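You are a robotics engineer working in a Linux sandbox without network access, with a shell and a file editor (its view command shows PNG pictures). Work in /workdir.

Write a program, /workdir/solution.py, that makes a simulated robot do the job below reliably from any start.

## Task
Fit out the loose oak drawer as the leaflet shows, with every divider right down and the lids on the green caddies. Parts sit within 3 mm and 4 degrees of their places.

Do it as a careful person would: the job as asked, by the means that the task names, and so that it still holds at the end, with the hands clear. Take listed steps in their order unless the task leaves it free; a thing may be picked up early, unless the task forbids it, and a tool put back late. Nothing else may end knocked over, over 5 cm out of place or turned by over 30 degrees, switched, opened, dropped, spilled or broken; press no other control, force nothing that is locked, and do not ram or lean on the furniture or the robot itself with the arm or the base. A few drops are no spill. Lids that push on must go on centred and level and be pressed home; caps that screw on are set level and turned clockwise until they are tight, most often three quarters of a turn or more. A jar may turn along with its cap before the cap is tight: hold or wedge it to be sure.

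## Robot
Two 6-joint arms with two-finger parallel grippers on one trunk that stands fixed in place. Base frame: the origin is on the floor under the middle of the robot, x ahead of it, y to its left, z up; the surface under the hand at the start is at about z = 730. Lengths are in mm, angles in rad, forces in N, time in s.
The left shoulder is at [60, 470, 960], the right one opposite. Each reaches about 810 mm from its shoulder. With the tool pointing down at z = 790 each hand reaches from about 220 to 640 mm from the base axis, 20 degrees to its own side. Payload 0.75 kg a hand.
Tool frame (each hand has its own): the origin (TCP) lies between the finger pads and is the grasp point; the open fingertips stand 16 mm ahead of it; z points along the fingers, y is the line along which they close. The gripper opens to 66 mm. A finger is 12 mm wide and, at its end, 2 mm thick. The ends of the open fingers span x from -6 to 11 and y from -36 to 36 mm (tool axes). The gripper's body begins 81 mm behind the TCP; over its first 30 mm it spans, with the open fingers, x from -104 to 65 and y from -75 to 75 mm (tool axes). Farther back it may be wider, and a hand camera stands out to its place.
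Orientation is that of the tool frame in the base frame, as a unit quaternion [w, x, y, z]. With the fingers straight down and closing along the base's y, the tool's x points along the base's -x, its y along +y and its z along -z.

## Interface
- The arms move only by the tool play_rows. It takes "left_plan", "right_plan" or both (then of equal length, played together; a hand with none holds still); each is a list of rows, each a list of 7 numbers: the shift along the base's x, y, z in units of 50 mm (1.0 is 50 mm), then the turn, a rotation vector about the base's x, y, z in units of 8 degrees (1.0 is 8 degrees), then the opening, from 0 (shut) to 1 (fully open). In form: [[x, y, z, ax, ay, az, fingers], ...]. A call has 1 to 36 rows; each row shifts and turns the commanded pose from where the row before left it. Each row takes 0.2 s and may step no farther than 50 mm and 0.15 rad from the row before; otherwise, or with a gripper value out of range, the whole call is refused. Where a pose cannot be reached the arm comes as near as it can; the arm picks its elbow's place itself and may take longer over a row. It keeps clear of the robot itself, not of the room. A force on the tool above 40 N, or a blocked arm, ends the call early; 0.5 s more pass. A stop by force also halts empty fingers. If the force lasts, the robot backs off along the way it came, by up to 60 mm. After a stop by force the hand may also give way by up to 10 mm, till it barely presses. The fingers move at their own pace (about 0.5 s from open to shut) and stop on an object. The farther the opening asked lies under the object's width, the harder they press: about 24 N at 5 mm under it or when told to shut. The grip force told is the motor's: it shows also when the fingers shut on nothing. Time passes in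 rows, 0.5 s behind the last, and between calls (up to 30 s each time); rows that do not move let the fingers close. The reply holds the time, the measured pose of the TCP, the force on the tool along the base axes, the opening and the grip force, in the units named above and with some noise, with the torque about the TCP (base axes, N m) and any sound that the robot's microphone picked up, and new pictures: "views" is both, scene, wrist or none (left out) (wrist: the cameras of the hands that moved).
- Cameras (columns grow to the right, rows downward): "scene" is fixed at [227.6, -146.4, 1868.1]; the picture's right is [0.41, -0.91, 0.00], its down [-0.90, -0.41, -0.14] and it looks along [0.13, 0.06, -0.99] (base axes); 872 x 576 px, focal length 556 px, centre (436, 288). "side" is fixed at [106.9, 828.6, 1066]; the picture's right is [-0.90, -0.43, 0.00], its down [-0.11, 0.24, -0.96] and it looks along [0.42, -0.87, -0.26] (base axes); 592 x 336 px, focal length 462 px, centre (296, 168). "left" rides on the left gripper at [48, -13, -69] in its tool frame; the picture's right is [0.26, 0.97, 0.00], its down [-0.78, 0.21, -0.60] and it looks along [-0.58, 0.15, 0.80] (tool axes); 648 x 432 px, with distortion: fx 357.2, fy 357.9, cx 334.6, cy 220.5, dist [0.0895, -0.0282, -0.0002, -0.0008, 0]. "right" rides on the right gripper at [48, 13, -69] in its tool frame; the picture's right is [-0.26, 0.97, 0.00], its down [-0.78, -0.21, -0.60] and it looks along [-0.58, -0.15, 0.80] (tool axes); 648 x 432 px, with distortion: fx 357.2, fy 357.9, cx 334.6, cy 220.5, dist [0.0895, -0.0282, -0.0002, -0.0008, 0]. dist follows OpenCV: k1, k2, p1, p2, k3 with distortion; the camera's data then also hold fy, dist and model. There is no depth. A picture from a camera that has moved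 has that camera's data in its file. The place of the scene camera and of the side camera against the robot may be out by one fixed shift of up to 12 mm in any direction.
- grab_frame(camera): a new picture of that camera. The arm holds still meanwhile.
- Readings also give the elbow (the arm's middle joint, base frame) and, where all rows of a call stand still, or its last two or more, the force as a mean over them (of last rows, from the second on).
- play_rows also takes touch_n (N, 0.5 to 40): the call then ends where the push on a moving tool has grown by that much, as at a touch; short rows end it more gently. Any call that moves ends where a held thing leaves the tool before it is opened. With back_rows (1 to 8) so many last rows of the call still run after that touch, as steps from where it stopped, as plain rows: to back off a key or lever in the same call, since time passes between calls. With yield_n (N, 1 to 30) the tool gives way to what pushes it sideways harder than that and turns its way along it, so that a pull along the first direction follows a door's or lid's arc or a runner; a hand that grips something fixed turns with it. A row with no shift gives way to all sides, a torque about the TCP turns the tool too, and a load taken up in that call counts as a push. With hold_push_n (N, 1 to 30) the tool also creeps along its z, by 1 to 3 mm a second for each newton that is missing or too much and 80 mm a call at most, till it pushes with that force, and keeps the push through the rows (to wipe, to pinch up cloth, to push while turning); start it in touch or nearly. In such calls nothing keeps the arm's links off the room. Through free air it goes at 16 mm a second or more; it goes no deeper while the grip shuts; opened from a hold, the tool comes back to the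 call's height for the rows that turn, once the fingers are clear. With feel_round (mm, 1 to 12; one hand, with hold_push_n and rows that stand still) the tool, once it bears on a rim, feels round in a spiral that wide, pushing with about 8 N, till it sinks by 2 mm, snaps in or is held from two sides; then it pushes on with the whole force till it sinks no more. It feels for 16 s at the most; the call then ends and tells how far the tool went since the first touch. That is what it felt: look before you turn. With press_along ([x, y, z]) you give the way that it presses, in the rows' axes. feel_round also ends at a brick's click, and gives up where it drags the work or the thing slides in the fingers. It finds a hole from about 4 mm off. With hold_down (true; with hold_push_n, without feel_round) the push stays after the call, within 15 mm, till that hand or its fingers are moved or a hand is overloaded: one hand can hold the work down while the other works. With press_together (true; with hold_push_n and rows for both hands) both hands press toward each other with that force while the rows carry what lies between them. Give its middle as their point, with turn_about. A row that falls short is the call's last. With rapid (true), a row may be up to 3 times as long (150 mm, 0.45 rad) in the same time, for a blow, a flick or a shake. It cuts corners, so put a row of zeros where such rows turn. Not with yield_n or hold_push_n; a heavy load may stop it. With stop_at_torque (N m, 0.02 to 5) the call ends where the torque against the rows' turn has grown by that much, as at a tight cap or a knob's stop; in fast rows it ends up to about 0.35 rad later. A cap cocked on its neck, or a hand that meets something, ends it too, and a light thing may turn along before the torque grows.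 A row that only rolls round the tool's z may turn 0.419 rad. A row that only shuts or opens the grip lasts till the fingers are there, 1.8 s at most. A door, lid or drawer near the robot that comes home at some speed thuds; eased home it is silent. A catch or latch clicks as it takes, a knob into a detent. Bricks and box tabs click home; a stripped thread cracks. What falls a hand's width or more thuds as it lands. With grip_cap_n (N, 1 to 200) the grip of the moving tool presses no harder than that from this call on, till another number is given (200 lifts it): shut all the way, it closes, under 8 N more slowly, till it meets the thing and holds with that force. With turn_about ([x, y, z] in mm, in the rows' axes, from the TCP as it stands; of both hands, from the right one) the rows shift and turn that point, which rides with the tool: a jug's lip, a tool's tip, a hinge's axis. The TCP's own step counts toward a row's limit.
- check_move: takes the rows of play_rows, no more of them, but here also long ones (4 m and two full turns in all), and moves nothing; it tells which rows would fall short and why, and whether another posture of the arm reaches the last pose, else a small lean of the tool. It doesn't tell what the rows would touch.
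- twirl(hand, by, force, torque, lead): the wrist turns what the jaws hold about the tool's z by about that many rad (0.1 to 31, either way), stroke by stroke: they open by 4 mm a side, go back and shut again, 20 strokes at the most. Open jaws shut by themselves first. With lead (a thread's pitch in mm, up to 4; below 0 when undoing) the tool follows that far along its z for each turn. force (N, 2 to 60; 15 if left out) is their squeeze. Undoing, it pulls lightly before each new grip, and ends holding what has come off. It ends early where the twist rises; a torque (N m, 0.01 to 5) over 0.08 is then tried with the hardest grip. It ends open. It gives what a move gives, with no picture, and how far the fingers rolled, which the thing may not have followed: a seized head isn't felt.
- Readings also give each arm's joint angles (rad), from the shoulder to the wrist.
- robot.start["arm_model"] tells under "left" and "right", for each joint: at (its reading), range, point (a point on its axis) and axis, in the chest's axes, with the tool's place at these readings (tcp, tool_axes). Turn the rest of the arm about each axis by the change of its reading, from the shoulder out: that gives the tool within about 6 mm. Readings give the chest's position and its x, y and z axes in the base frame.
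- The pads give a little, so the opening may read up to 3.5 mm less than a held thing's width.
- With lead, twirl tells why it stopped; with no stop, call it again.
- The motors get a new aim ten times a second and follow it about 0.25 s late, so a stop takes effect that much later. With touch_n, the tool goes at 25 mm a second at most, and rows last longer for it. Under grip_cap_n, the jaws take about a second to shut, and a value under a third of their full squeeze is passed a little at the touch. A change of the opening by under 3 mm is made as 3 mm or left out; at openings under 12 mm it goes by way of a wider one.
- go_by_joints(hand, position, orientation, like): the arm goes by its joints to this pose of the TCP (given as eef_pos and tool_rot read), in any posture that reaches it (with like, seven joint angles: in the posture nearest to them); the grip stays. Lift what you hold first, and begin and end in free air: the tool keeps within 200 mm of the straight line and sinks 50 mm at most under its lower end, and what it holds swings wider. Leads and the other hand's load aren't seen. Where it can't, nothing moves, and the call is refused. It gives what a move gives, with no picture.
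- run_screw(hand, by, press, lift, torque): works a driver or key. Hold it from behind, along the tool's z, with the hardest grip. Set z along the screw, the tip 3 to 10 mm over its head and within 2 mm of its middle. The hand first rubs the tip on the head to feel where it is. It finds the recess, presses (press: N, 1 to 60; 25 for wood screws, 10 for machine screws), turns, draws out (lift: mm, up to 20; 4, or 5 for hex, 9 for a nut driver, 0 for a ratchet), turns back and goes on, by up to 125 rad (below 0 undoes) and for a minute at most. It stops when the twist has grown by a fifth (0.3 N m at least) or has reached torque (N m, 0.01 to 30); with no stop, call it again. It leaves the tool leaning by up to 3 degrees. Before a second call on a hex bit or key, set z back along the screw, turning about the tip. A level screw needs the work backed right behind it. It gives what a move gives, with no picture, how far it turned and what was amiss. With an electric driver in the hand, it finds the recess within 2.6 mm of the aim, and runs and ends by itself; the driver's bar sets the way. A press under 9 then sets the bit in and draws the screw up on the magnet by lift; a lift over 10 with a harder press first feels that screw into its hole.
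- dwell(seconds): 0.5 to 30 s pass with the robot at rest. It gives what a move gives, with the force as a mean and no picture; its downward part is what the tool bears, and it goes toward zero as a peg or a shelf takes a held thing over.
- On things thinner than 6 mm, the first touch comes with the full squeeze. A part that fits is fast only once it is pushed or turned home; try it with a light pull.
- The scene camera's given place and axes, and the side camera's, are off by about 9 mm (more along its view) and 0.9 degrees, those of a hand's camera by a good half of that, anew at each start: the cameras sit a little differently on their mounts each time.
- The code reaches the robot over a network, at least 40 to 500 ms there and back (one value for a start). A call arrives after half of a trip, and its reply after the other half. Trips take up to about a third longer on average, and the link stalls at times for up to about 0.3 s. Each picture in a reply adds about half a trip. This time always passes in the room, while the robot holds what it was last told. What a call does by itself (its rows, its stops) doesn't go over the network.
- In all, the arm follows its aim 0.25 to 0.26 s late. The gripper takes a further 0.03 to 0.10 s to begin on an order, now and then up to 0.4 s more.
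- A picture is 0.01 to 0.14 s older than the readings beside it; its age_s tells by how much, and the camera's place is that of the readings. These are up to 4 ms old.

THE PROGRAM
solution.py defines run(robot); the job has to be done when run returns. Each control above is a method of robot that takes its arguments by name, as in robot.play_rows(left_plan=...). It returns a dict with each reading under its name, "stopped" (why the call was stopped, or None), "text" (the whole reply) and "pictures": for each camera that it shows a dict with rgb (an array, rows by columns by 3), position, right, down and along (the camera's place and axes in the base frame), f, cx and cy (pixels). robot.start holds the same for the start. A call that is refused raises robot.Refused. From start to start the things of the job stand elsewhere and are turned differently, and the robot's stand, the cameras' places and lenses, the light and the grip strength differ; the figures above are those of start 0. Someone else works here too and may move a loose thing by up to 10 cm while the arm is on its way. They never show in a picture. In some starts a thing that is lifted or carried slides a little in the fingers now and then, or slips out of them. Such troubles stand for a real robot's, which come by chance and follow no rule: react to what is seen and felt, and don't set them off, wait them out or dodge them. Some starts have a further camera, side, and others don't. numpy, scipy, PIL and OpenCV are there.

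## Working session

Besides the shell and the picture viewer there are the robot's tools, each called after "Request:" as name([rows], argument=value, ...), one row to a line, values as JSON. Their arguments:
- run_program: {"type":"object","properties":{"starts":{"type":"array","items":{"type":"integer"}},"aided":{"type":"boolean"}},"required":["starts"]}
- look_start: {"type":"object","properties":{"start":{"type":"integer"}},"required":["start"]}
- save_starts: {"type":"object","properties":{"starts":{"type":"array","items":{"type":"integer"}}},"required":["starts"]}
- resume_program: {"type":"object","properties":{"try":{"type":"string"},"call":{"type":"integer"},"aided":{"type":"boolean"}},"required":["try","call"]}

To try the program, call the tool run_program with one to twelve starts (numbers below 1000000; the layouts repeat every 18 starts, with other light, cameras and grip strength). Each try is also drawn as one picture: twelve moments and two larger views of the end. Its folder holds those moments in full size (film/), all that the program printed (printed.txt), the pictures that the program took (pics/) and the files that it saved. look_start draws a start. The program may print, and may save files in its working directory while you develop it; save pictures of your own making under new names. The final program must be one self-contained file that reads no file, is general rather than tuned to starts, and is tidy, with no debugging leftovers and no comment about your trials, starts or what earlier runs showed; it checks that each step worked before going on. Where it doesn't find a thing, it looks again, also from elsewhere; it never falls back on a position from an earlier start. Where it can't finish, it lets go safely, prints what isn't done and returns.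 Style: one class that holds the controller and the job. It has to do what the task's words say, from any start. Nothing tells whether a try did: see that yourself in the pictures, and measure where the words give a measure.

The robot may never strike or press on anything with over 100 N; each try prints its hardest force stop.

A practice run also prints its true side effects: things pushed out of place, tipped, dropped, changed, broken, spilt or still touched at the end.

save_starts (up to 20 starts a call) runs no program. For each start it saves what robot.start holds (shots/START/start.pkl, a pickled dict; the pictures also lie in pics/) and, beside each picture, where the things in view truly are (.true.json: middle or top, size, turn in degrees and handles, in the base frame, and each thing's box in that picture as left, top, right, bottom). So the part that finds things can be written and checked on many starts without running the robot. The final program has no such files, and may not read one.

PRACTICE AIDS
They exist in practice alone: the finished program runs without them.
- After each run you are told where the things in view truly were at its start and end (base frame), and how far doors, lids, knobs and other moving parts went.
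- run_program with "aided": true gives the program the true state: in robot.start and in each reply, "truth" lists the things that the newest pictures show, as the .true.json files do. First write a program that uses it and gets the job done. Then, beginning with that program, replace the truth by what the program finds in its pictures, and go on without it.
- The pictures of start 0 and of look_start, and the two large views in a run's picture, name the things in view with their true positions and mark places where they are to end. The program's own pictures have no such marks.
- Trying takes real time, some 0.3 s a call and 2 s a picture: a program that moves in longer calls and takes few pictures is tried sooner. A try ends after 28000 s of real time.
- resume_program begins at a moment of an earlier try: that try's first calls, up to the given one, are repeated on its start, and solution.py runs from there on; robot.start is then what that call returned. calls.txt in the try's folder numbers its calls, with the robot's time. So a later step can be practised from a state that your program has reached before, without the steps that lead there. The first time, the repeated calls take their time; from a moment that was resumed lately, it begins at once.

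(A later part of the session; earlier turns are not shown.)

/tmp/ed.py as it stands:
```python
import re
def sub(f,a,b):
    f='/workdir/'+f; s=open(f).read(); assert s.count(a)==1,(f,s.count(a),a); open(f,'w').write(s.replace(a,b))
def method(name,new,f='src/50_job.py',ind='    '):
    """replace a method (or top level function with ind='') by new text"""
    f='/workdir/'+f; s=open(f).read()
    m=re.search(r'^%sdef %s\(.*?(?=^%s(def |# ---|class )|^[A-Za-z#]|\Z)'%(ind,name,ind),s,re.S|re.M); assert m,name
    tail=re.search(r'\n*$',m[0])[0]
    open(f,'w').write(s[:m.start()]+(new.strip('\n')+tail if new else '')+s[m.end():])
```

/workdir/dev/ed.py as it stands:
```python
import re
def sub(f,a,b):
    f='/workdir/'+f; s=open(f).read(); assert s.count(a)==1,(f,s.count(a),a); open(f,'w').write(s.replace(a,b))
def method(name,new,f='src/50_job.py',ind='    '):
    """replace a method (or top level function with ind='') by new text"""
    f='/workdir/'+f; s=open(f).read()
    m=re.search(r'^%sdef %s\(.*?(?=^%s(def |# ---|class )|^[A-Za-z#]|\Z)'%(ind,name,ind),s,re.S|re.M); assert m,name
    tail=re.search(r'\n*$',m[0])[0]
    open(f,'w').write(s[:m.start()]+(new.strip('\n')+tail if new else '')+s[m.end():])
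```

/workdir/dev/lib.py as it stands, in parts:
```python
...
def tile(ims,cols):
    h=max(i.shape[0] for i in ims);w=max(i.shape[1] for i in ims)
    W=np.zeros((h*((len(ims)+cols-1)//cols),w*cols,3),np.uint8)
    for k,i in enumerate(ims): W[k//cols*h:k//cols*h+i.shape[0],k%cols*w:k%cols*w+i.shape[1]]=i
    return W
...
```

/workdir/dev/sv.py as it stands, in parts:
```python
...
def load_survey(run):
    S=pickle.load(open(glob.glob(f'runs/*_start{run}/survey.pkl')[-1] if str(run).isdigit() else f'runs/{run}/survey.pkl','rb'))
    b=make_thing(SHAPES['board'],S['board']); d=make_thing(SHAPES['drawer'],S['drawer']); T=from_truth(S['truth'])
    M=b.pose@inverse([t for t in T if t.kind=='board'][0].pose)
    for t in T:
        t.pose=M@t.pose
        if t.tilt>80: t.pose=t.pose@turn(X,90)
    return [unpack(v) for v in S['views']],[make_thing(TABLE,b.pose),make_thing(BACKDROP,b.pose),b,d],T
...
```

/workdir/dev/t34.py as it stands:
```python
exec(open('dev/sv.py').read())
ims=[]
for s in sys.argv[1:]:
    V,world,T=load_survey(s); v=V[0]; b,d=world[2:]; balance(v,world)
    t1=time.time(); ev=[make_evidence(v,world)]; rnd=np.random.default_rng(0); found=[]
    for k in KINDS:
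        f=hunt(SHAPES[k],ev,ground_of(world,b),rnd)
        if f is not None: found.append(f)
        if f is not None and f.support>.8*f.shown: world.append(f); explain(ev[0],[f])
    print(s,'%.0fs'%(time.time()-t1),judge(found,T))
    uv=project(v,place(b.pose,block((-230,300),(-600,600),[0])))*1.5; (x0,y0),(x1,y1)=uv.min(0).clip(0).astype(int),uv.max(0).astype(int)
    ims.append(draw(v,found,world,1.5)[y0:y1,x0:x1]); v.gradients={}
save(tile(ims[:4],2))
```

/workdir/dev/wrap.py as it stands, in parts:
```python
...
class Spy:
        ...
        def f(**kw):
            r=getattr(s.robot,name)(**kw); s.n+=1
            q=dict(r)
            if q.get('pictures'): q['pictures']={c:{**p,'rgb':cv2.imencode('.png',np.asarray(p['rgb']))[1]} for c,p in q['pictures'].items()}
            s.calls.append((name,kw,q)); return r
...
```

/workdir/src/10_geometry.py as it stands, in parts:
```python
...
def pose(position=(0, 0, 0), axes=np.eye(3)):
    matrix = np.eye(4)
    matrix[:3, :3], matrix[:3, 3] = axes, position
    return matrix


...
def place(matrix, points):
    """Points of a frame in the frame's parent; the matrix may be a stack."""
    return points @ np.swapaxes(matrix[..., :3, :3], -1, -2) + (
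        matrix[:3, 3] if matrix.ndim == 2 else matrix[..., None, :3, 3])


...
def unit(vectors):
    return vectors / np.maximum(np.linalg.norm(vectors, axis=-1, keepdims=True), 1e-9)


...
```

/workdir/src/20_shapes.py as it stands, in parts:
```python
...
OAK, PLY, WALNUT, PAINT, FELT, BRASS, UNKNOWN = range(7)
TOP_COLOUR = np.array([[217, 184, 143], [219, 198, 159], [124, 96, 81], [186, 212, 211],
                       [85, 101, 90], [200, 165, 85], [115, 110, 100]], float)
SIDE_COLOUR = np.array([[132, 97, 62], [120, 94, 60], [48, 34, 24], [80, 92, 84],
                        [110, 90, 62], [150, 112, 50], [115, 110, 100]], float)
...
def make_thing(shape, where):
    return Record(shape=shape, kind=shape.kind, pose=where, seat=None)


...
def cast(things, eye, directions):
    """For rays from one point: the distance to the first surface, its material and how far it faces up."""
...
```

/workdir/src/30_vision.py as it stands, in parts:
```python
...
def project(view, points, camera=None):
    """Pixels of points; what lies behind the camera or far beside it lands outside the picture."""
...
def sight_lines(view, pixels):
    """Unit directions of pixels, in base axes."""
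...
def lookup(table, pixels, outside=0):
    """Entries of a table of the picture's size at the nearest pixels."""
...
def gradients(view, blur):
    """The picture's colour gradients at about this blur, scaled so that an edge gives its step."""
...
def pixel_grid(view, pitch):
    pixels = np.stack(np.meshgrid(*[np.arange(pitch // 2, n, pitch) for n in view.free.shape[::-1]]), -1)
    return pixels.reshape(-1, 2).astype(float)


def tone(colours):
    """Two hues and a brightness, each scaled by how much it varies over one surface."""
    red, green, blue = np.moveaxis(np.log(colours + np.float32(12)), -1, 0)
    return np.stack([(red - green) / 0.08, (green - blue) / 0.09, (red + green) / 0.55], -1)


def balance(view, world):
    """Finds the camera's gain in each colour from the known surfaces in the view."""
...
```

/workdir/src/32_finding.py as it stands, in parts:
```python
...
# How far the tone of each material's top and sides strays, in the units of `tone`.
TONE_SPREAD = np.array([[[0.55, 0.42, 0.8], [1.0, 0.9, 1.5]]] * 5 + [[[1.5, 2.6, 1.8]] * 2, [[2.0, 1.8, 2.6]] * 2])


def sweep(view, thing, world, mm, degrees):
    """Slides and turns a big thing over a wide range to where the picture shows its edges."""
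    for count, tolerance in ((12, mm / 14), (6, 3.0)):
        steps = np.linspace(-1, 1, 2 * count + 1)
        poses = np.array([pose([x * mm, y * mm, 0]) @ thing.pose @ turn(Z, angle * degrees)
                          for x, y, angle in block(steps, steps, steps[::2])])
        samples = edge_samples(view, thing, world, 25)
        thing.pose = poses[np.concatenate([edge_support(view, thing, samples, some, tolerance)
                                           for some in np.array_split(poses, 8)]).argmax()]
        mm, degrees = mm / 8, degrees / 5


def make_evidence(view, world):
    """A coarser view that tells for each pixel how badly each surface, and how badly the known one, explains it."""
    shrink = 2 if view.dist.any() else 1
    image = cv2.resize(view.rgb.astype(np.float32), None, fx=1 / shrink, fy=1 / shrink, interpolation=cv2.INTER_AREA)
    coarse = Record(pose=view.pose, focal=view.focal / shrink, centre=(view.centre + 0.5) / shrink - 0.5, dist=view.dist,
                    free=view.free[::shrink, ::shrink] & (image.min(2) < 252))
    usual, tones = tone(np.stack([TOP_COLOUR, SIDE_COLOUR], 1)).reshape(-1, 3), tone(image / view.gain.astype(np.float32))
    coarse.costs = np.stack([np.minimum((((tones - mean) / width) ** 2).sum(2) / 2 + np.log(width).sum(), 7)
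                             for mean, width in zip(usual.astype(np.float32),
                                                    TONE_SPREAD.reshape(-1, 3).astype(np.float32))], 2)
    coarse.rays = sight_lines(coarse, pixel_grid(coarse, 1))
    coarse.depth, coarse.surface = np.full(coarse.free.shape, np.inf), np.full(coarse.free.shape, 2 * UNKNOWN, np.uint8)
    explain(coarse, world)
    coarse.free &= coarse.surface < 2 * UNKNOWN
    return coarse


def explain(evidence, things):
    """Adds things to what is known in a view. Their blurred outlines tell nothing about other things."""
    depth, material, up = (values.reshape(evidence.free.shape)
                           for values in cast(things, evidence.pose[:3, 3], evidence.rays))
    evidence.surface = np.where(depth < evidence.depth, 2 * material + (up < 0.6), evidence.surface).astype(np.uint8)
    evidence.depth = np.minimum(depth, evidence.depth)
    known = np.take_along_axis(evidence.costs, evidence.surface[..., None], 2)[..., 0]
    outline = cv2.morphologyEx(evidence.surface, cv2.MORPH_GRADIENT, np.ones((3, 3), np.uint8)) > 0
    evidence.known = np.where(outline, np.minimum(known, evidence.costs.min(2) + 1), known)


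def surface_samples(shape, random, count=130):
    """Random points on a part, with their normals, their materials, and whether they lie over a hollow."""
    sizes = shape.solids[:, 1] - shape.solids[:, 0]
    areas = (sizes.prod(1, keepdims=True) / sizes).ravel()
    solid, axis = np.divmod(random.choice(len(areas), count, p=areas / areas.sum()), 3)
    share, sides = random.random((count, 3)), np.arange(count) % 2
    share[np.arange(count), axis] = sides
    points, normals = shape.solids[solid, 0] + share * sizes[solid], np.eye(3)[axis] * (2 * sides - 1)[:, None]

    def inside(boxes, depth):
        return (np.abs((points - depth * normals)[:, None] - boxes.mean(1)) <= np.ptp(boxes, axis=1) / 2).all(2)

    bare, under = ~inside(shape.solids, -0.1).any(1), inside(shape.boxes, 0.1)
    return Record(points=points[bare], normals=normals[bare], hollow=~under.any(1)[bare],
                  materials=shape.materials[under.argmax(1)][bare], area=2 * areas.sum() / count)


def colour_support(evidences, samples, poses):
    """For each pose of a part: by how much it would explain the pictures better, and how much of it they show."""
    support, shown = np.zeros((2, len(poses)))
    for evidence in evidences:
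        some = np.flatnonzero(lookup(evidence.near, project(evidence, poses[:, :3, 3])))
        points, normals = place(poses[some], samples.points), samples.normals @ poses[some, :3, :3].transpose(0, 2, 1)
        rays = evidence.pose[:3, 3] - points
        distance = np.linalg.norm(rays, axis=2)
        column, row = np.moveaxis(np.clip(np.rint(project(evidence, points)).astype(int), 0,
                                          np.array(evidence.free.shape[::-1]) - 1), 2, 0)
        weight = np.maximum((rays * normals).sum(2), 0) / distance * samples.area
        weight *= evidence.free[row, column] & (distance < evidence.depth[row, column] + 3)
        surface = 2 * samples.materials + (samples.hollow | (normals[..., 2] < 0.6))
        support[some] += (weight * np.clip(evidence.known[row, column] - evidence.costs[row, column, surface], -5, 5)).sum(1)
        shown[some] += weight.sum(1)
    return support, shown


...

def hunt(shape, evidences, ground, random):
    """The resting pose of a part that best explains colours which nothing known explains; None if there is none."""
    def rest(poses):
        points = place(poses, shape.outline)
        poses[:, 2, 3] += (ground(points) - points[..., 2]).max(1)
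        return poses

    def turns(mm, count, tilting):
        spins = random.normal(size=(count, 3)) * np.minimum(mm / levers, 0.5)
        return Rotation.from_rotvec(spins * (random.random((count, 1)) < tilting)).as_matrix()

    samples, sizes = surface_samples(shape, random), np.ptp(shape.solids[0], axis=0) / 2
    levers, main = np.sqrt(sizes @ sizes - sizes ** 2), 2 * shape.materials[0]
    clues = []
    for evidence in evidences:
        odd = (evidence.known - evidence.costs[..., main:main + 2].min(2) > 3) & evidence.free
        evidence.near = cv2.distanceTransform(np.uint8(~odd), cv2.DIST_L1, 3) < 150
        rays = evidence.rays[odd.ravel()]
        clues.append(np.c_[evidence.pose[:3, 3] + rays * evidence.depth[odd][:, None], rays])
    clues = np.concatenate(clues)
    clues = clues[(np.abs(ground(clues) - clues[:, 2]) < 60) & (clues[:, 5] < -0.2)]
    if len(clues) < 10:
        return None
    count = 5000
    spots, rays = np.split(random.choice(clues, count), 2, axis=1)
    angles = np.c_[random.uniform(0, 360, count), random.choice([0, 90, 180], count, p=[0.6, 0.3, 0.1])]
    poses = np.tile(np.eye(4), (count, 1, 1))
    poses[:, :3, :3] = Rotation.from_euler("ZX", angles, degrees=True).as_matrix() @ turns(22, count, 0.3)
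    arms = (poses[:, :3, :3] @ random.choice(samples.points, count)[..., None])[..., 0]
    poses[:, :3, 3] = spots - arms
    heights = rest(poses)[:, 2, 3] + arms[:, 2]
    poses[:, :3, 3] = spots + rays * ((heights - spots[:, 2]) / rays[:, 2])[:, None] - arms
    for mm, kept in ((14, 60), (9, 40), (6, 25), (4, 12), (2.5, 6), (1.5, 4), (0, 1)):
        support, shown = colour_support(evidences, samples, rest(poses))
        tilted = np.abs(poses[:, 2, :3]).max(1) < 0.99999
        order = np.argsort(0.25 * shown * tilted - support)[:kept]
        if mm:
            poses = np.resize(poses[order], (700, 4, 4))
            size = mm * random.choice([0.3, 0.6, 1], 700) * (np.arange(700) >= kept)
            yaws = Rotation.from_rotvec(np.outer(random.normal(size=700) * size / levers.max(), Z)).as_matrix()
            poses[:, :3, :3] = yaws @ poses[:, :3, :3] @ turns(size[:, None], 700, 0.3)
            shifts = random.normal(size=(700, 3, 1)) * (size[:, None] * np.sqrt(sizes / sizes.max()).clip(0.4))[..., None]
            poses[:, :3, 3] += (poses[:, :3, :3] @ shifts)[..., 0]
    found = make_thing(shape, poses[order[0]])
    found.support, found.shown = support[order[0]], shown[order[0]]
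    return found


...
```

View /workdir/pics/a.png

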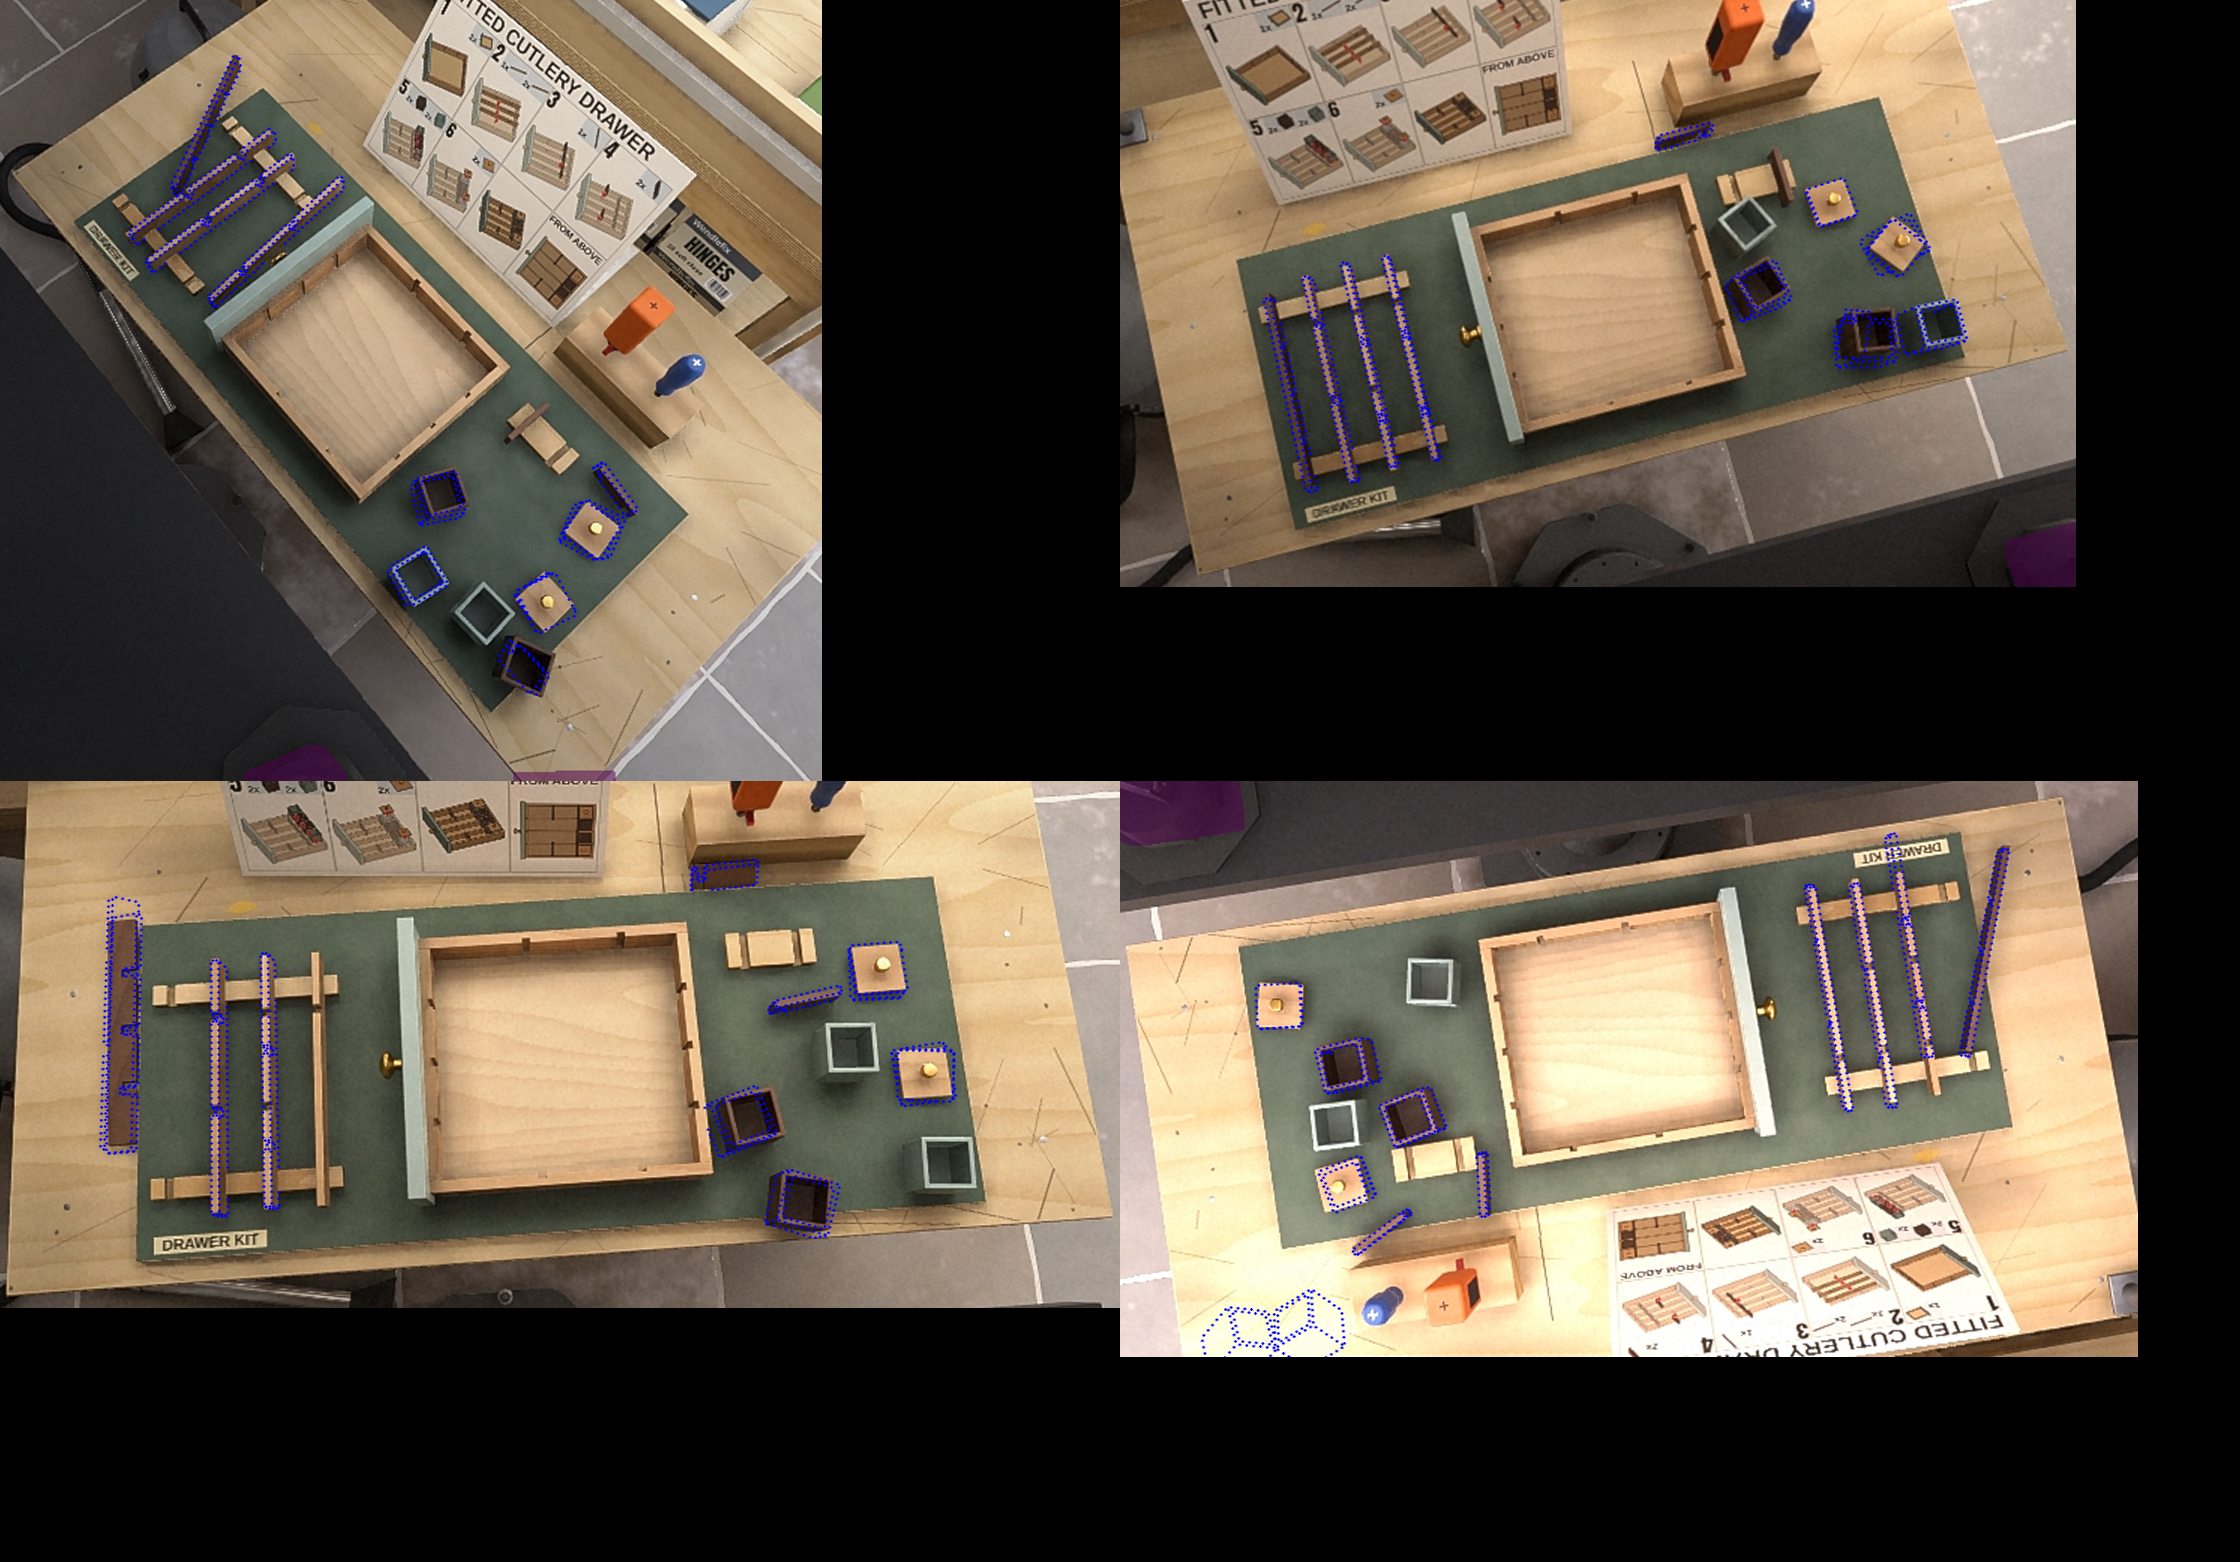

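```bash
cd /workdir; cat > /tmp/e.py <<'E'
exec(open('/workdir/dev/ed.py').read())
method('make_evidence','''
def make_evidence(view, world):
    """A coarser view that tells for each pixel how badly each surface, and how badly the known one, explains it."""
    shrink = 2 if view.dist.any() else 1
    image = cv2.resize(view.rgb.astype(np.float32), None, fx=1 / shrink, fy=1 / shrink, interpolation=cv2.INTER_AREA)
    coarse = Record(pose=view.pose, focal=view.focal / shrink, centre=(view.centre + 0.5) / shrink - 0.5, dist=view.dist)
    usual, tones = tone(np.stack([TOP_COLOUR, SIDE_COLOUR], 1)).reshape(-1, 3), tone(image / view.gain.astype(np.float32))
    costs = []
    for surface, (mean, width) in enumerate(zip(usual, TONE_SPREAD.reshape(-1, 3))):
        gap = (tones - mean) / width
        gap[..., 2] *= np.where((gap[..., 2] < 0) & (surface % 2 == 0), 0.6, 1)    # shadows fall on tops
        costs.append(np.float32((gap * gap).sum(2) / 2 + np.log(width).sum()))
    coarse.costs = np.stack(costs, 2)
    coarse.costs = np.minimum(coarse.costs - coarse.costs.min(2, keepdims=True), 6)
    coarse.costs[..., [2 * OAK, 2 * PLY]] *= image.max(2, keepdims=True) < 249    # glare takes the hue from pale wood
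    coarse.rays = sight_lines(coarse, pixel_grid(Record(free=image[..., 0]), 1))
    coarse.depth, coarse.surface = np.full(image.shape[:2], np.inf), np.full(image.shape[:2], 2 * UNKNOWN, np.uint8)
    explain(coarse, world)
    coarse.free = view.free[::shrink, ::shrink] & (coarse.surface < 2 * UNKNOWN)
    return coarse
''','src/32_finding.py','')
method('explain','''
def explain(evidence, things):
    """Adds things to what is known in a view. Their blurred outlines tell little about other things."""
    depth, material, up = (values.reshape(evidence.depth.shape)
                           for values in cast(things, evidence.pose[:3, 3], evidence.rays))
    evidence.surface = np.where(depth < evidence.depth, 2 * material + (up < 0.6), evidence.surface).astype(np.uint8)
    evidence.depth = np.minimum(depth, evidence.depth)
    known = np.take_along_axis(evidence.costs, evidence.surface[..., None], 2)[..., 0]
    outline = cv2.morphologyEx(evidence.surface, cv2.MORPH_GRADIENT, np.ones((3, 3), np.uint8)) > 0
    evidence.known = np.minimum(known, np.where(outline, 1, 3))
''','src/32_finding.py','')
sub('src/32_finding.py','materials=shape.materials[under.argmax(1)][bare], area','materials=np.where(materials == UNKNOWN, shape.materials[0], materials), area')
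sub('src/32_finding.py','''    return Record(points=points[bare], normals''','''    materials = shape.materials[under.argmax(1)][bare]
    return Record(points=points[bare], normals''')
sub('src/32_finding.py','np.clip(evidence.known[row, column] - evidence.costs[row, column, surface], -5, 5)','np.maximum(evidence.known[row, column] - evidence.costs[row, column, surface], -3)')
sub('src/32_finding.py','.min(2) > 3) & evidence.free','.min(2) > 2) & evidence.free')
sub('dev/t34.py',"ev=[make_evidence(v,world)]","[balance(w,world) for w in V]; ev=[make_evidence(w,world) for w in V[:N]]")
sub('dev/t34.py',"explain(ev[0],[f])","[explain(e,[f]) for e in ev]")
sub('dev/t34.py',"ims=[]","ims=[]; N=int(os.environ.get('N',1))")
sub('dev/t34.py',"f.support>.8*f.shown","f.support>.5*f.shown")
E
python3 /tmp/e.py; (N=20 timeout 550 python3 dev/t34.py 18 22 31 35 > /tmp/o2 &  timeout 500 python3 dev/t34.py 18 22 31 35; wait; cat /tmp/o2)
```

```text
18 9s <lane di e10 y0 t0/0 q2.2/5919> 1.6 1.3 2.2 2.0 <green c e8 y-14 t11/0 q2.7/2132> 2.3 2.3 2.6 2.7 2.4 2.0
22 9s 2.2 1.8 1.8 2.5 0.9 <green c e2 y-9 t0/0 q1.0/3270> 2.9 2.8 <lid e2 y8 t0/0 q2.7/2968> 2.6 2.4 1.7
31 9s <lane di e32 y1 t0/0 q1.6/5073> 1.8 <lane di e94 y0 t0/0 q1.5/4098> 2.3 <green c e737 y-14 t162/0 qnan/0> <green c e12 y40 t0/0 q0.6/3020> 2.8 <walnut  e300 y-20 t125/0 q2.9/3632> 2.4 2.4 <short d e153 y79 t78/0 q2.6/1766> <short d e72 y13 t58/56 q2.8/1204>
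35 9s 2.0 <lane di e778 y81 t90/0 q0.9/6371> <lane di e20 y-0 t0/0 q1.7/3733> 2.5 1.0 <green c e618 y36 t0/0 q1.4/2642> <walnut  e4 y-4 t180/0 q2.2/5389> <walnut  e16 y37 t180/0 q2.1/6492> 2.6 <lid e11 y-15 t0/0 q1.4/3292> 2.2 2.4
18 26s <lane di e18 y1 t0/0 q1.9/25621> 1.3 <lane di e14 y-1 t0/0 q1.5/22264> 1.9 1.3 <green c e10 y24 t0/0 q0.7/11545> 2.0 2.2 2.2 2.4 2.3 1.3
22 23s <lane di e27 y0 t0/0 q1.4/20236> 1.9 <lane di e39 y-0 t0/0 q1.6/22156> 2.1 1.1 0.3 2.5 2.3 2.4 1.9 <short d e10 y7 t0/0 q1.4/7214> 0.9
31 27s <lane di e23 y1 t0/0 q1.4/42410> <lane di e26 y0 t0/0 q1.2/34915> <lane di e14 y0 t0/0 q1.5/28599> 2.2 <green c e927 y-36 t5/0 qnan/0> <green c e585 y8 t9/0 qnan/0> 2.2 <walnut  e309 y7 t90/0 q2.3/12139> 1.9 <lid e5 y-11 t0/0 q2.5/9846> 1.7 <short d e217 y-67 t67/0 q2.2/4882>
35 27s <lane di e35 y0 t0/0 q1.0/28299> <lane di e504 y87 t47/0 q0.9/14778> 0.4 1.8 0.3 0.5 2.2 2.2 1.9 1.8 1.5 1.9<string>:22: RuntimeWarning: invalid value encountered in scalar divide
<string>:22: RuntimeWarning: invalid value encountered in scalar divide
```

```bash
cd /workdir; cat > dev/t35.py <<'E'
exec(open('dev/sv.py').read())
names='OAK PLY WAL PAINT FELT BRASS'.split(); usual=tone(np.stack([TOP_COLOUR,SIDE_COLOUR],1))
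for grp in ('scene','hand'):
  acc={}
  for s in sys.argv[1:]:
    V,world,T=load_survey(s); P=[t for t in T if t.kind not in('board','drawer') and t.tilt<5]
    for v in (V[:1] if grp=='scene' else V[1:]):
        balance(v,world); px=pixel_grid(v,1 if grp=='scene' else 2); sh=(-1,v.free.shape[1]//(1 if grp=='scene' else 2))
        d=sight_lines(v,px); r,m,u=cast(world+P,v.pose[:3,3],d); r0=cast(world,v.pose[:3,3],d)[0]
        code=(2*m+(u<.6)).reshape(sh).astype(np.uint8); inner=(cv2.morphologyEx(code,cv2.MORPH_GRADIENT,np.ones((2,2),np.uint8))==0).ravel()&lookup(v.free,px)
        col=lookup(v.rgb,px).astype(np.float32); t=tone(col/v.gain); inner&=col.max(1)<249
        for k in range(12):
            for part in (0,1):
                sel=inner&(code.ravel()==k)&((r<r0-1)==part)
                if sel.sum()>15: acc.setdefault((k,part),{}).setdefault(s,[]).append(t[sel]-usual.reshape(-1,3)[k])
  print(grp)
  for (k,part),D in sorted(acc.items()):
    A=[np.concatenate(x) for x in D.values()]; al=np.concatenate(A)
    print('%-5s %-4s %s'%(names[k//2],['top','side'][k%2],'part' if part else 'fix '),' '.join('(%4.1f %4.1f %4.1f)'%tuple(np.median(a,0)) for a in A),'sd',(np.subtract(*np.percentile(al,[84,16],axis=0))/2).round(1))
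E
timeout 500 python3 dev/t35.py 18 22 31 35
```

```text
scene
OAK   top  fix  (-0.1 -0.1 -0.0) (-0.1 -0.1  0.0) (-0.1 -0.2  0.2) (-0.2 -0.0 -0.4) sd [0.3 0.3 0.7]
OAK   top  part (-0.1 -0.1 -0.0) (-0.1 -0.0 -0.0) (-0.1 -0.1  0.1) (-0.2 -0.0 -0.1) sd [0.3 0.3 0.3]
OAK   side fix  (-0.1 -0.0 -0.3) ( 0.1  0.3 -0.5) ( 0.3  0.5 -0.6) (-1.4 -1.0  0.9) sd [0.8 1.1 1.1]
OAK   side part (-1.2 -0.9 -1.0) (-1.4 -0.9 -1.4) (-1.2 -1.0 -0.6) (-1.2 -0.8 -0.4) sd [0.8 0.9 0.6]
PLY   top  fix  (-0.0 -0.0  0.1) (-0.0  0.0  0.0) (-0.1 -0.0 -0.0) (-0.1 -0.0 -0.5) sd [0.3 0.3 0.7]
PLY   side fix  (-0.4  1.2 -2.3) (-0.7  0.4 -2.6) (-0.7  0.3 -2.5) sd [1.1 2.1 1.6]
WAL   top  part (-0.7 -0.4 -0.0) (-0.6 -0.4 -0.3) (-0.7 -0.5  0.2) (-0.7 -0.3  0.5) sd [0.5 0.5 0.6]
WAL   side part (-0.2 -0.4 -0.8) ( 0.4  0.4 -0.5) ( 0.1  0.1 -0.5) (-0.1 -0.3  0.5) sd [1.4 1.1 1.4]
PAINT top  fix  (-0.2  0.1  0.0) (-0.1 -0.0  0.1) (-0.0  0.0  0.1) (-0.1  0.1  0.3) sd [0.1 0.1 0.3]
PAINT top  part (-0.1 -0.1 -0.2) (-0.1 -0.0 -0.2) (-0.1 -0.1  0.2) (-0.3 -0.1  0.2) sd [0.2 0.1 0.4]
PAINT side fix  ( 0.3 -0.2  2.2) ( 0.8 -0.1  2.4) ( 1.8  0.5  2.4) sd [0.4 0.2 0.3]
PAINT side part (-0.7 -0.1 -1.9) (-0.1  0.0 -1.8) (-0.3  0.1 -0.8) (-0.3 -0.2 -0.4) sd [0.5 0.4 1. ]
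FELT  top  fix  (-0.0  0.0 -0.1) ( 0.1  0.0 -0.2) ( 0.1  0.1  0.0) ( 0.1  0.0  0.4) sd [0.4 0.3 0.8]
BRASS top  fix  (-1.1 -3.3 -2.9) (-0.9 -1.0 -2.9) (-1.2 -1.8 -3.0) (-1.6 -2.1 -2.7) sd [2.  4.2 1.6]
BRASS top  part (-1.2 -2.2  1.5) (-0.4 -0.9  0.8) (-0.6 -1.8  0.6) (-0.3 -0.7 -0.0) sd [0.8 1.6 0.8]
BRASS side fix  (-4.6 -6.7 -2.5) (-4.4 -6.1 -2.4) sd [0.6 1.3 0.5]
BRASS side part (-0.9 -4.6  0.6) (-0.8 -4.6  0.8) (-0.8 -4.6  0.6) (-1.4 -4.8  1.0) sd [1.1 2.1 0.7]
hand
OAK   top  fix  (-0.1  0.1  0.1) (-0.1  0.1  0.3) (-0.2 -0.1  0.2) (-0.3 -0.1 -0.0) sd [0.3 0.4 0.5]
OAK   top  part (-0.0  0.1  0.1) ( 0.0  0.1  0.1) (-0.1 -0.0  0.1) (-0.3 -0.2 -0.3) sd [0.3 0.3 0.5]
OAK   side fix  (-0.7 -0.6 -0.0) (-0.7 -0.3 -0.1) (-0.6 -0.3 -0.1) (-0.8 -0.5  0.1) sd [1.  1.  1.4]
OAK   side part (-0.9 -0.7 -0.9) (-0.7 -0.3 -1.2) (-0.9 -0.6 -0.4) (-1.2 -0.9 -1.0) sd [0.6 0.6 1. ]
PLY   top  fix  ( 0.0 -0.0  0.1) ( 0.0  0.0  0.2) (-0.1 -0.1  0.0) (-0.1 -0.1 -0.1) sd [0.3 0.4 0.7]
PLY   side fix  (-0.8 -0.2 -1.8) (-0.6  0.2 -2.4) (-0.4  0.3 -2.0) (-0.5 -0.3 -1.8) sd [0.7 1.1 1.3]
WAL   top  part (-0.2 -0.1 -0.0) (-0.3 -0.2 -0.3) (-0.3 -0.2  0.1) (-0.6 -0.3  0.4) sd [0.6 0.5 0.7]
WAL   side part (-0.0 -0.4 -0.4) ( 0.1 -0.1 -0.2) (-0.0 -0.2 -0.5) (-0.1 -0.2  0.0) sd [0.9 0.8 1.8]
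PAINT top  fix  (-0.2  0.1  0.4) (-0.2 -0.1  0.6) (-0.1 -0.1  0.4) ( 0.2  0.4  0.2) sd [0.5 0.5 0.5]
PAINT top  part (-0.4  0.1 -0.7) (-0.3 -0.0 -0.4) (-0.1  0.0 -0.2) (-0.2  0.1 -0.2) sd [0.2 0.1 0.5]
PAINT side fix  ( 0.0  0.1 -0.0) (-0.1  0.2 -0.2) ( 0.1  0.2 -0.4) (-0.1  0.1  0.2) sd [0.3 0.4 1.5]
PAINT side part (-0.7 -0.4 -1.0) (-0.5 -0.3 -1.2) (-0.6 -0.1 -0.7) (-0.5 -0.2 -1.0) sd [0.5 0.5 1.5]
FELT  top  fix  (-0.1 -0.0 -0.1) (-0.0 -0.0 -0.2) ( 0.0  0.1  0.0) ( 0.0  0.0  0.1) sd [0.3 0.2 0.8]
FELT  side fix  (-0.9 -0.8  1.6) (-4.0 -2.4  0.1) sd [1.5 0.8 0.9]
BRASS top  fix  (-1.0 -2.1 -2.5) (-0.9 -1.1 -2.4) (-1.5 -2.6 -2.7) (-3.2 -5.3 -0.5) sd [2.4 3.9 1.9]
BRASS top  part ( 0.1 -0.2 -0.1) (-0.5 -1.1  0.6) (-0.2 -1.1 -0.1) (-0.7 -2.1  0.2) sd [0.9 1.8 0.8]
BRASS side fix  (-1.9 -1.9 -1.8) (-2.2  0.0 -1.9) (-2.0 -0.7 -2.0) (-1.2 -0.7 -1.0) sd [2.7 4.5 1. ]
BRASS side part ( 0.4 -2.7 -0.3) ( 0.8  0.4 -0.2) ( 0.8 -0.4 -0.3) ( 0.4 -1.4 -0.0) sd [1.4 4.1 0.7]
```

```bash
cd /workdir; python3 - <<'E'
exec(open('dev/lib.py').read())
def untone(t):
    rg,gb,s=t*[.08,.09,.55]; r,g=(s+rg)/2,(s-rg)/2; return (np.exp([r,g,g-gb])-12).round()
for n,tab,m,d in (('oak side',SIDE_COLOUR,OAK,(-.8,-.55,-.5)),('ply side',SIDE_COLOUR,PLY,(-.6,.1,-1.6)),('wal top',TOP_COLOUR,WALNUT,(-.45,-.3,0)),('wal side',SIDE_COLOUR,WALNUT,(0,-.15,-.3)),('paint side',SIDE_COLOUR,PAINT,(-.35,-.1,-.6)),('paint top',TOP_COLOUR,PAINT,(-.2,0,0)),('oak top',TOP_COLOUR,OAK,(-.1,0,0)),('brass top',TOP_COLOUR,BRASS,(-.5,-1.2,.2))):
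    print(n,untone(tone(tab[m])+d))
E
```

```text
oak side [110.  86.  58.]
ply side [71. 58. 35.]
wal top [122.  98.  85.]
wal side [43. 30. 22.]
paint side [65. 77. 71.]
paint top [184. 214. 213.]
oak top [216. 185. 144.]
brass top [208. 179. 104.]
```

```bash
cd /workdir; cat > /tmp/e.py <<'E'
exec(open('/workdir/dev/ed.py').read())
sub('src/20_shapes.py','''np.array([[217, 184, 143], [219, 198, 159], [124, 96, 81], [186, 212, 211],
                       [85, 101, 90], [200, 165, 85],''','''np.array([[216, 185, 144], [219, 198, 159], [122, 98, 85], [184, 214, 213],
                       [85, 101, 90], [208, 179, 104],''')
sub('src/20_shapes.py','[[132, 97, 62], [120, 94, 60], [48, 34, 24], [80, 92, 84],','[[112, 87, 58], [85, 69, 42], [44, 31, 22], [66, 78, 72],')
sub('src/32_finding.py','[[[0.55, 0.42, 0.8], [1.0, 0.9, 1.5]]] * 5','[[[0.5, 0.42, 0.8], [0.85, 0.8, 1.4]]] * 5')
sub('src/32_finding.py','''    coarse = Record(pose=view.pose, focal=view.focal / shrink, centre=(view.centre + 0.5) / shrink - 0.5, dist=view.dist)
''','''    coarse = Record(pose=view.pose, focal=view.focal / shrink, centre=(view.centre + 0.5) / shrink - 0.5, dist=view.dist,
                    image=image, gradients={}, free=view.free[::shrink, ::shrink])
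''')
sub('src/32_finding.py','pixel_grid(Record(free=image[..., 0]), 1)','pixel_grid(coarse, 1)')
sub('src/32_finding.py','view.free[::shrink, ::shrink] & (coarse.surface','coarse.free & (coarse.surface')
sub('src/32_finding.py','''    outline = cv2.morphologyEx(evidence.surface, cv2.MORPH_GRADIENT, np.ones((3, 3), np.uint8)) > 0
    evidence.known = np.minimum(known, np.where(outline, 1, 3))''','''    evidence.outline = cv2.morphologyEx(evidence.surface, cv2.MORPH_GRADIENT, np.ones((3, 3), np.uint8)) > 0
    evidence.known = np.minimum(known, np.where(evidence.outline, 1, 3))''')
method('surface_samples','''
def surface_samples(shape, random, count=200):
    """Random points on a part, with their normals, their materials, and whether they lie over a hollow."""
    sizes = shape.solids[:, 1] - shape.solids[:, 0]
    areas = (sizes.prod(1, keepdims=True) / sizes).ravel()
    solid, axis = np.divmod(np.searchsorted(areas.cumsum(), (np.arange(count) + 0.5) * areas.sum() / count), 3)
    share, sides = (np.arange(count)[:, None] // 2 * [0.8192, 0.6710, 0.5497] + random.random(3)) % 1, np.arange(count) % 2
    share[np.arange(count), axis] = sides
    points, normals = shape.solids[solid, 0] + share * sizes[solid], np.eye(3)[axis] * (2 * sides - 1)[:, None]

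    def inside(boxes, depth):
        return (np.abs((points - depth * normals)[:, None] - boxes.mean(1)) <= np.ptp(boxes, axis=1) / 2).all(2)

    bare, under = ~inside(shape.solids, -0.1).any(1), inside(shape.boxes, 0.1)
    materials = shape.materials[under.argmax(1)][bare]
    return Record(points=points[bare], normals=normals[bare], hollow=~under.any(1)[bare],
                  materials=np.where(materials == UNKNOWN, shape.materials[0], materials), area=2 * areas.sum() / count)


def outline_samples(shape, count=110):
    """Points on a part's edges, with their directions and the faces of its main box that they lie on."""
    spans = shape.edges[:, 1] - shape.edges[:, 0]
    ends = np.linalg.norm(spans, axis=1).cumsum()
    marks = (np.arange(count) + 0.5) * ends[-1] / count
    which = np.searchsorted(ends, marks)
    points = shape.edges[which, 1] - unit(spans[which]) * (ends[which] - marks)[:, None]
    faces = np.isclose(points, shape.solids[0, 1]) * 1.0 - np.isclose(points, shape.solids[0, 0])
    return Record(points=points, along=unit(spans[which]), faces=faces, length=ends[-1] / count)


def spots_in(evidence, points):
    """The pixels of points, and whether nothing known hides them."""
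    pixels = project(evidence, points)
    depth = lookup(evidence.depth, pixels) * lookup(evidence.free, pixels)
    return pixels, np.linalg.norm(points - evidence.pose[:3, 3], axis=-1) < np.nan_to_num(depth) + 3
''','src/32_finding.py','')
method('colour_support','''
def support_for(evidences, surface, outline, poses, tolerance):
    """For each pose of a part: by how much it would explain the pictures better, and how much of it they show."""
    support, shown = np.zeros((2, len(poses)))
    for evidence in evidences:
        some = np.flatnonzero(lookup(evidence.near, project(evidence, poses[:, :3, 3])))
        axes = poses[some, :3, :3]
        eyes = (evidence.pose[:3, 3] - poses[some, None, :3, 3]) @ axes
        pixels, clear = spots_in(evidence, place(poses[some], surface.points))
        weight = np.maximum((unit(eyes - surface.points) * surface.normals).sum(2), 0) * surface.area * clear
        kinds = 2 * surface.materials + (surface.hollow | (axes[:, 2] @ surface.normals.T < 0.6))
        column, row = np.moveaxis(np.rint(pixels).astype(int) * clear[..., None], 2, 0)
        support[some] += (weight * np.maximum(evidence.known[row, column] - evidence.costs[row, column, kinds], -3)).sum(1)
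        shown[some] += weight.sum(1)

        pixels, clear = spots_in(evidence, place(poses[some], outline.points))
        tangent = unit(project(evidence, place(poses[some], outline.points + outline.along)) - pixels)[..., None]
        slope = lookup(gradients(evidence, tolerance / 2), pixels)
        strength = np.maximum(np.linalg.norm(slope[:, :, 0] * tangent[:, :, 1] - slope[:, :, 1] * tangent[:, :, 0], axis=2)
                              - 1.5 * np.linalg.norm((slope * tangent).sum(2), axis=2), 0)
        clear &= ((eyes - outline.points) * outline.faces > 0).any(2)
        worth = np.minimum(strength / (strength + 18) - 0.25, np.where(lookup(evidence.outline, pixels), 0, 1))
        support[some] += EDGE_WIDTH * outline.length * (clear * worth).sum(1)
    return support, shown
''','src/32_finding.py','')
sub('src/32_finding.py','\n\n\ndef sweep','\nEDGE_WIDTH = 20.0        # an edge counts as much as a strip of surface this wide\n\n\ndef sweep')
method('hunt','''
def hunt(shape, evidences, ground, random):
    """The resting pose of a part that best explains what nothing known explains; None if there is no sign of it."""
    def rest(poses):
        points = place(poses, shape.outline)
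        poses[:, 2, 3] += (ground(points) - points[..., 2]).max(1)
        return poses

    surface, outline, sizes = surface_samples(shape, random), outline_samples(shape), np.ptp(shape.solids[0], axis=0) / 2
    levers, clues = np.sqrt(sizes @ sizes - sizes ** 2), []
    for evidence in evidences:
        odd = (evidence.known - evidence.costs[..., 2 * shape.materials[0]] > 1.5) & evidence.free
        evidence.near = cv2.distanceTransform(np.uint8(~odd), cv2.DIST_L1, 3) < 150
        rays = evidence.rays[odd.ravel()]
        clues.append(np.c_[evidence.pose[:3, 3] + rays * evidence.depth[odd][:, None], rays])
    clues = np.concatenate(clues)
    clues = clues[(np.abs(ground(clues) - clues[:, 2]) < 60) & (clues[:, 5] < -0.2)]
    if len(clues) < 10:
        return None
    count = 6000
    spots, rays = np.split(random.choice(clues, count), 2, axis=1)
    angles = np.c_[random.uniform(0, 360, count), random.choice([0, 90, 180], count, p=[0.6, 0.3, 0.1])]
    tilts = random.normal(size=(count, 3)) * np.minimum(22 / levers, 0.5) * (random.random((count, 1)) < 0.3)
    poses = np.tile(np.eye(4), (count, 1, 1))
    poses[:, :3, :3] = (Rotation.from_euler("ZX", angles, degrees=True) * Rotation.from_rotvec(tilts)).as_matrix()
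    on_top = (poses[:, 2, :3] @ surface.normals.T > 0.5) * ~surface.hollow * random.random((count, len(surface.points)))
    arms = (poses[:, :3, :3] @ surface.points[on_top.argmax(1), :, None])[..., 0]
    poses[:, :3, 3] = spots - arms
    heights = rest(poses)[:, 2, 3] + arms[:, 2]
    poses[:, :3, 3] = spots + rays * ((heights - spots[:, 2]) / rays[:, 2])[:, None] - arms
    count = 700
    for tolerance, kept in ((6, 100), (5, 70), (4, 50), (3, 30), (2.5, 20), (2, 10), (1.5, 5), (1.5, 3), (1.5, 1)):
        support, shown = support_for(evidences, surface, outline, rest(poses), tolerance)
        tilted, overturned = np.abs(poses[:, 2, :3]).max(1) < 0.99999, poses[:, 2, 2] < 0.7
        order = np.argsort(-support * (1 - 0.1 * tilted - 0.15 * overturned * (len(shape.symmetries) == 4)))[:kept]
        poses = np.resize(poses[order], (count, 4, 4))
        steps = random.normal(size=(count, 7)) * np.exp(-4 * random.random((count, 7))) * 8 * tolerance
        steps[:kept] = 0
        tilts = steps[:, 3:6] / levers * (random.random((count, 1)) < 0.3)
        poses[:, :3, 3] += (poses[:, :3, :3] @ (steps[:, :3] * np.sqrt(sizes / sizes.max()))[..., None])[..., 0]
        poses[:, :3, :3] = (Rotation.from_rotvec(np.outer(steps[:, 6] / levers.max(), Z)).as_matrix() @ poses[:, :3, :3]
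                            @ Rotation.from_rotvec(tilts).as_matrix())
    found = make_thing(shape, poses[0])
    found.support, found.shown = support[order[0]], shown[order[0]]
    return found
''','src/32_finding.py','')
E
python3 /tmp/e.py; (N=20 timeout 550 python3 dev/t34.py 18 22 31 35 > /tmp/o2 2>&1 &  timeout 500 python3 dev/t34.py 18 22 31 35; wait; cat /tmp/o2)
```

```text
18 18s 3.2 3.3 <lane di e11 y-0 t0/0 q2.8/5941> <long di e7 y-0 t0/0 q3.4/4394> 3.8 3.3 3.0 3.4 3.8 3.7 4.3 4.7
22 17s 4.2 5.0 4.3 3.5 2.3 2.1 3.9 3.6 3.6 3.4 3.7 2.1
31 17s 4.1 4.2 3.9 3.0 1.9 <green c e12 y1 t19/0 q2.4/2922> 3.9 4.1 3.6 3.3 4.2 <short d e6 y-1 t29/56 q3.3/1662>
35 17s 4.3 4.1 4.4 4.3 2.9 2.3 <walnut  e1 y-1 t180/0 q3.3/5483> 3.8 4.0 3.8 <short d e23 y-11 t50/0 q9.2/623> 5.8
/workdir/src/32_finding.py:87: RuntimeWarning: invalid value encountered in multiply
  depth = lookup(evidence.depth, pixels) * lookup(evidence.free, pixels)
18 78s 3.5 3.8 4.0 3.1 2.3 3.0 3.0 3.1 3.5 3.5 3.7 2.5
22 75s 3.8 3.7 4.0 3.1 1.3 1.8 3.2 3.2 3.5 3.4 2.3 1.4
31 90s 3.1 3.3 3.7 2.9 1.3 1.5 3.5 2.9 3.2 3.5 4.0 <short d e5 y-0 t31/56 q2.6/6817>
35 84s 3.0 2.1 1.3 3.4 2.2 0.9 3.3 3.0 3.3 2.9 3.1 2.9/workdir/src/32_finding.py:87: RuntimeWarning: invalid value encountered in multiply
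  depth = lookup(evidence.depth, pixels) * lookup(evidence.free, pixels)
```

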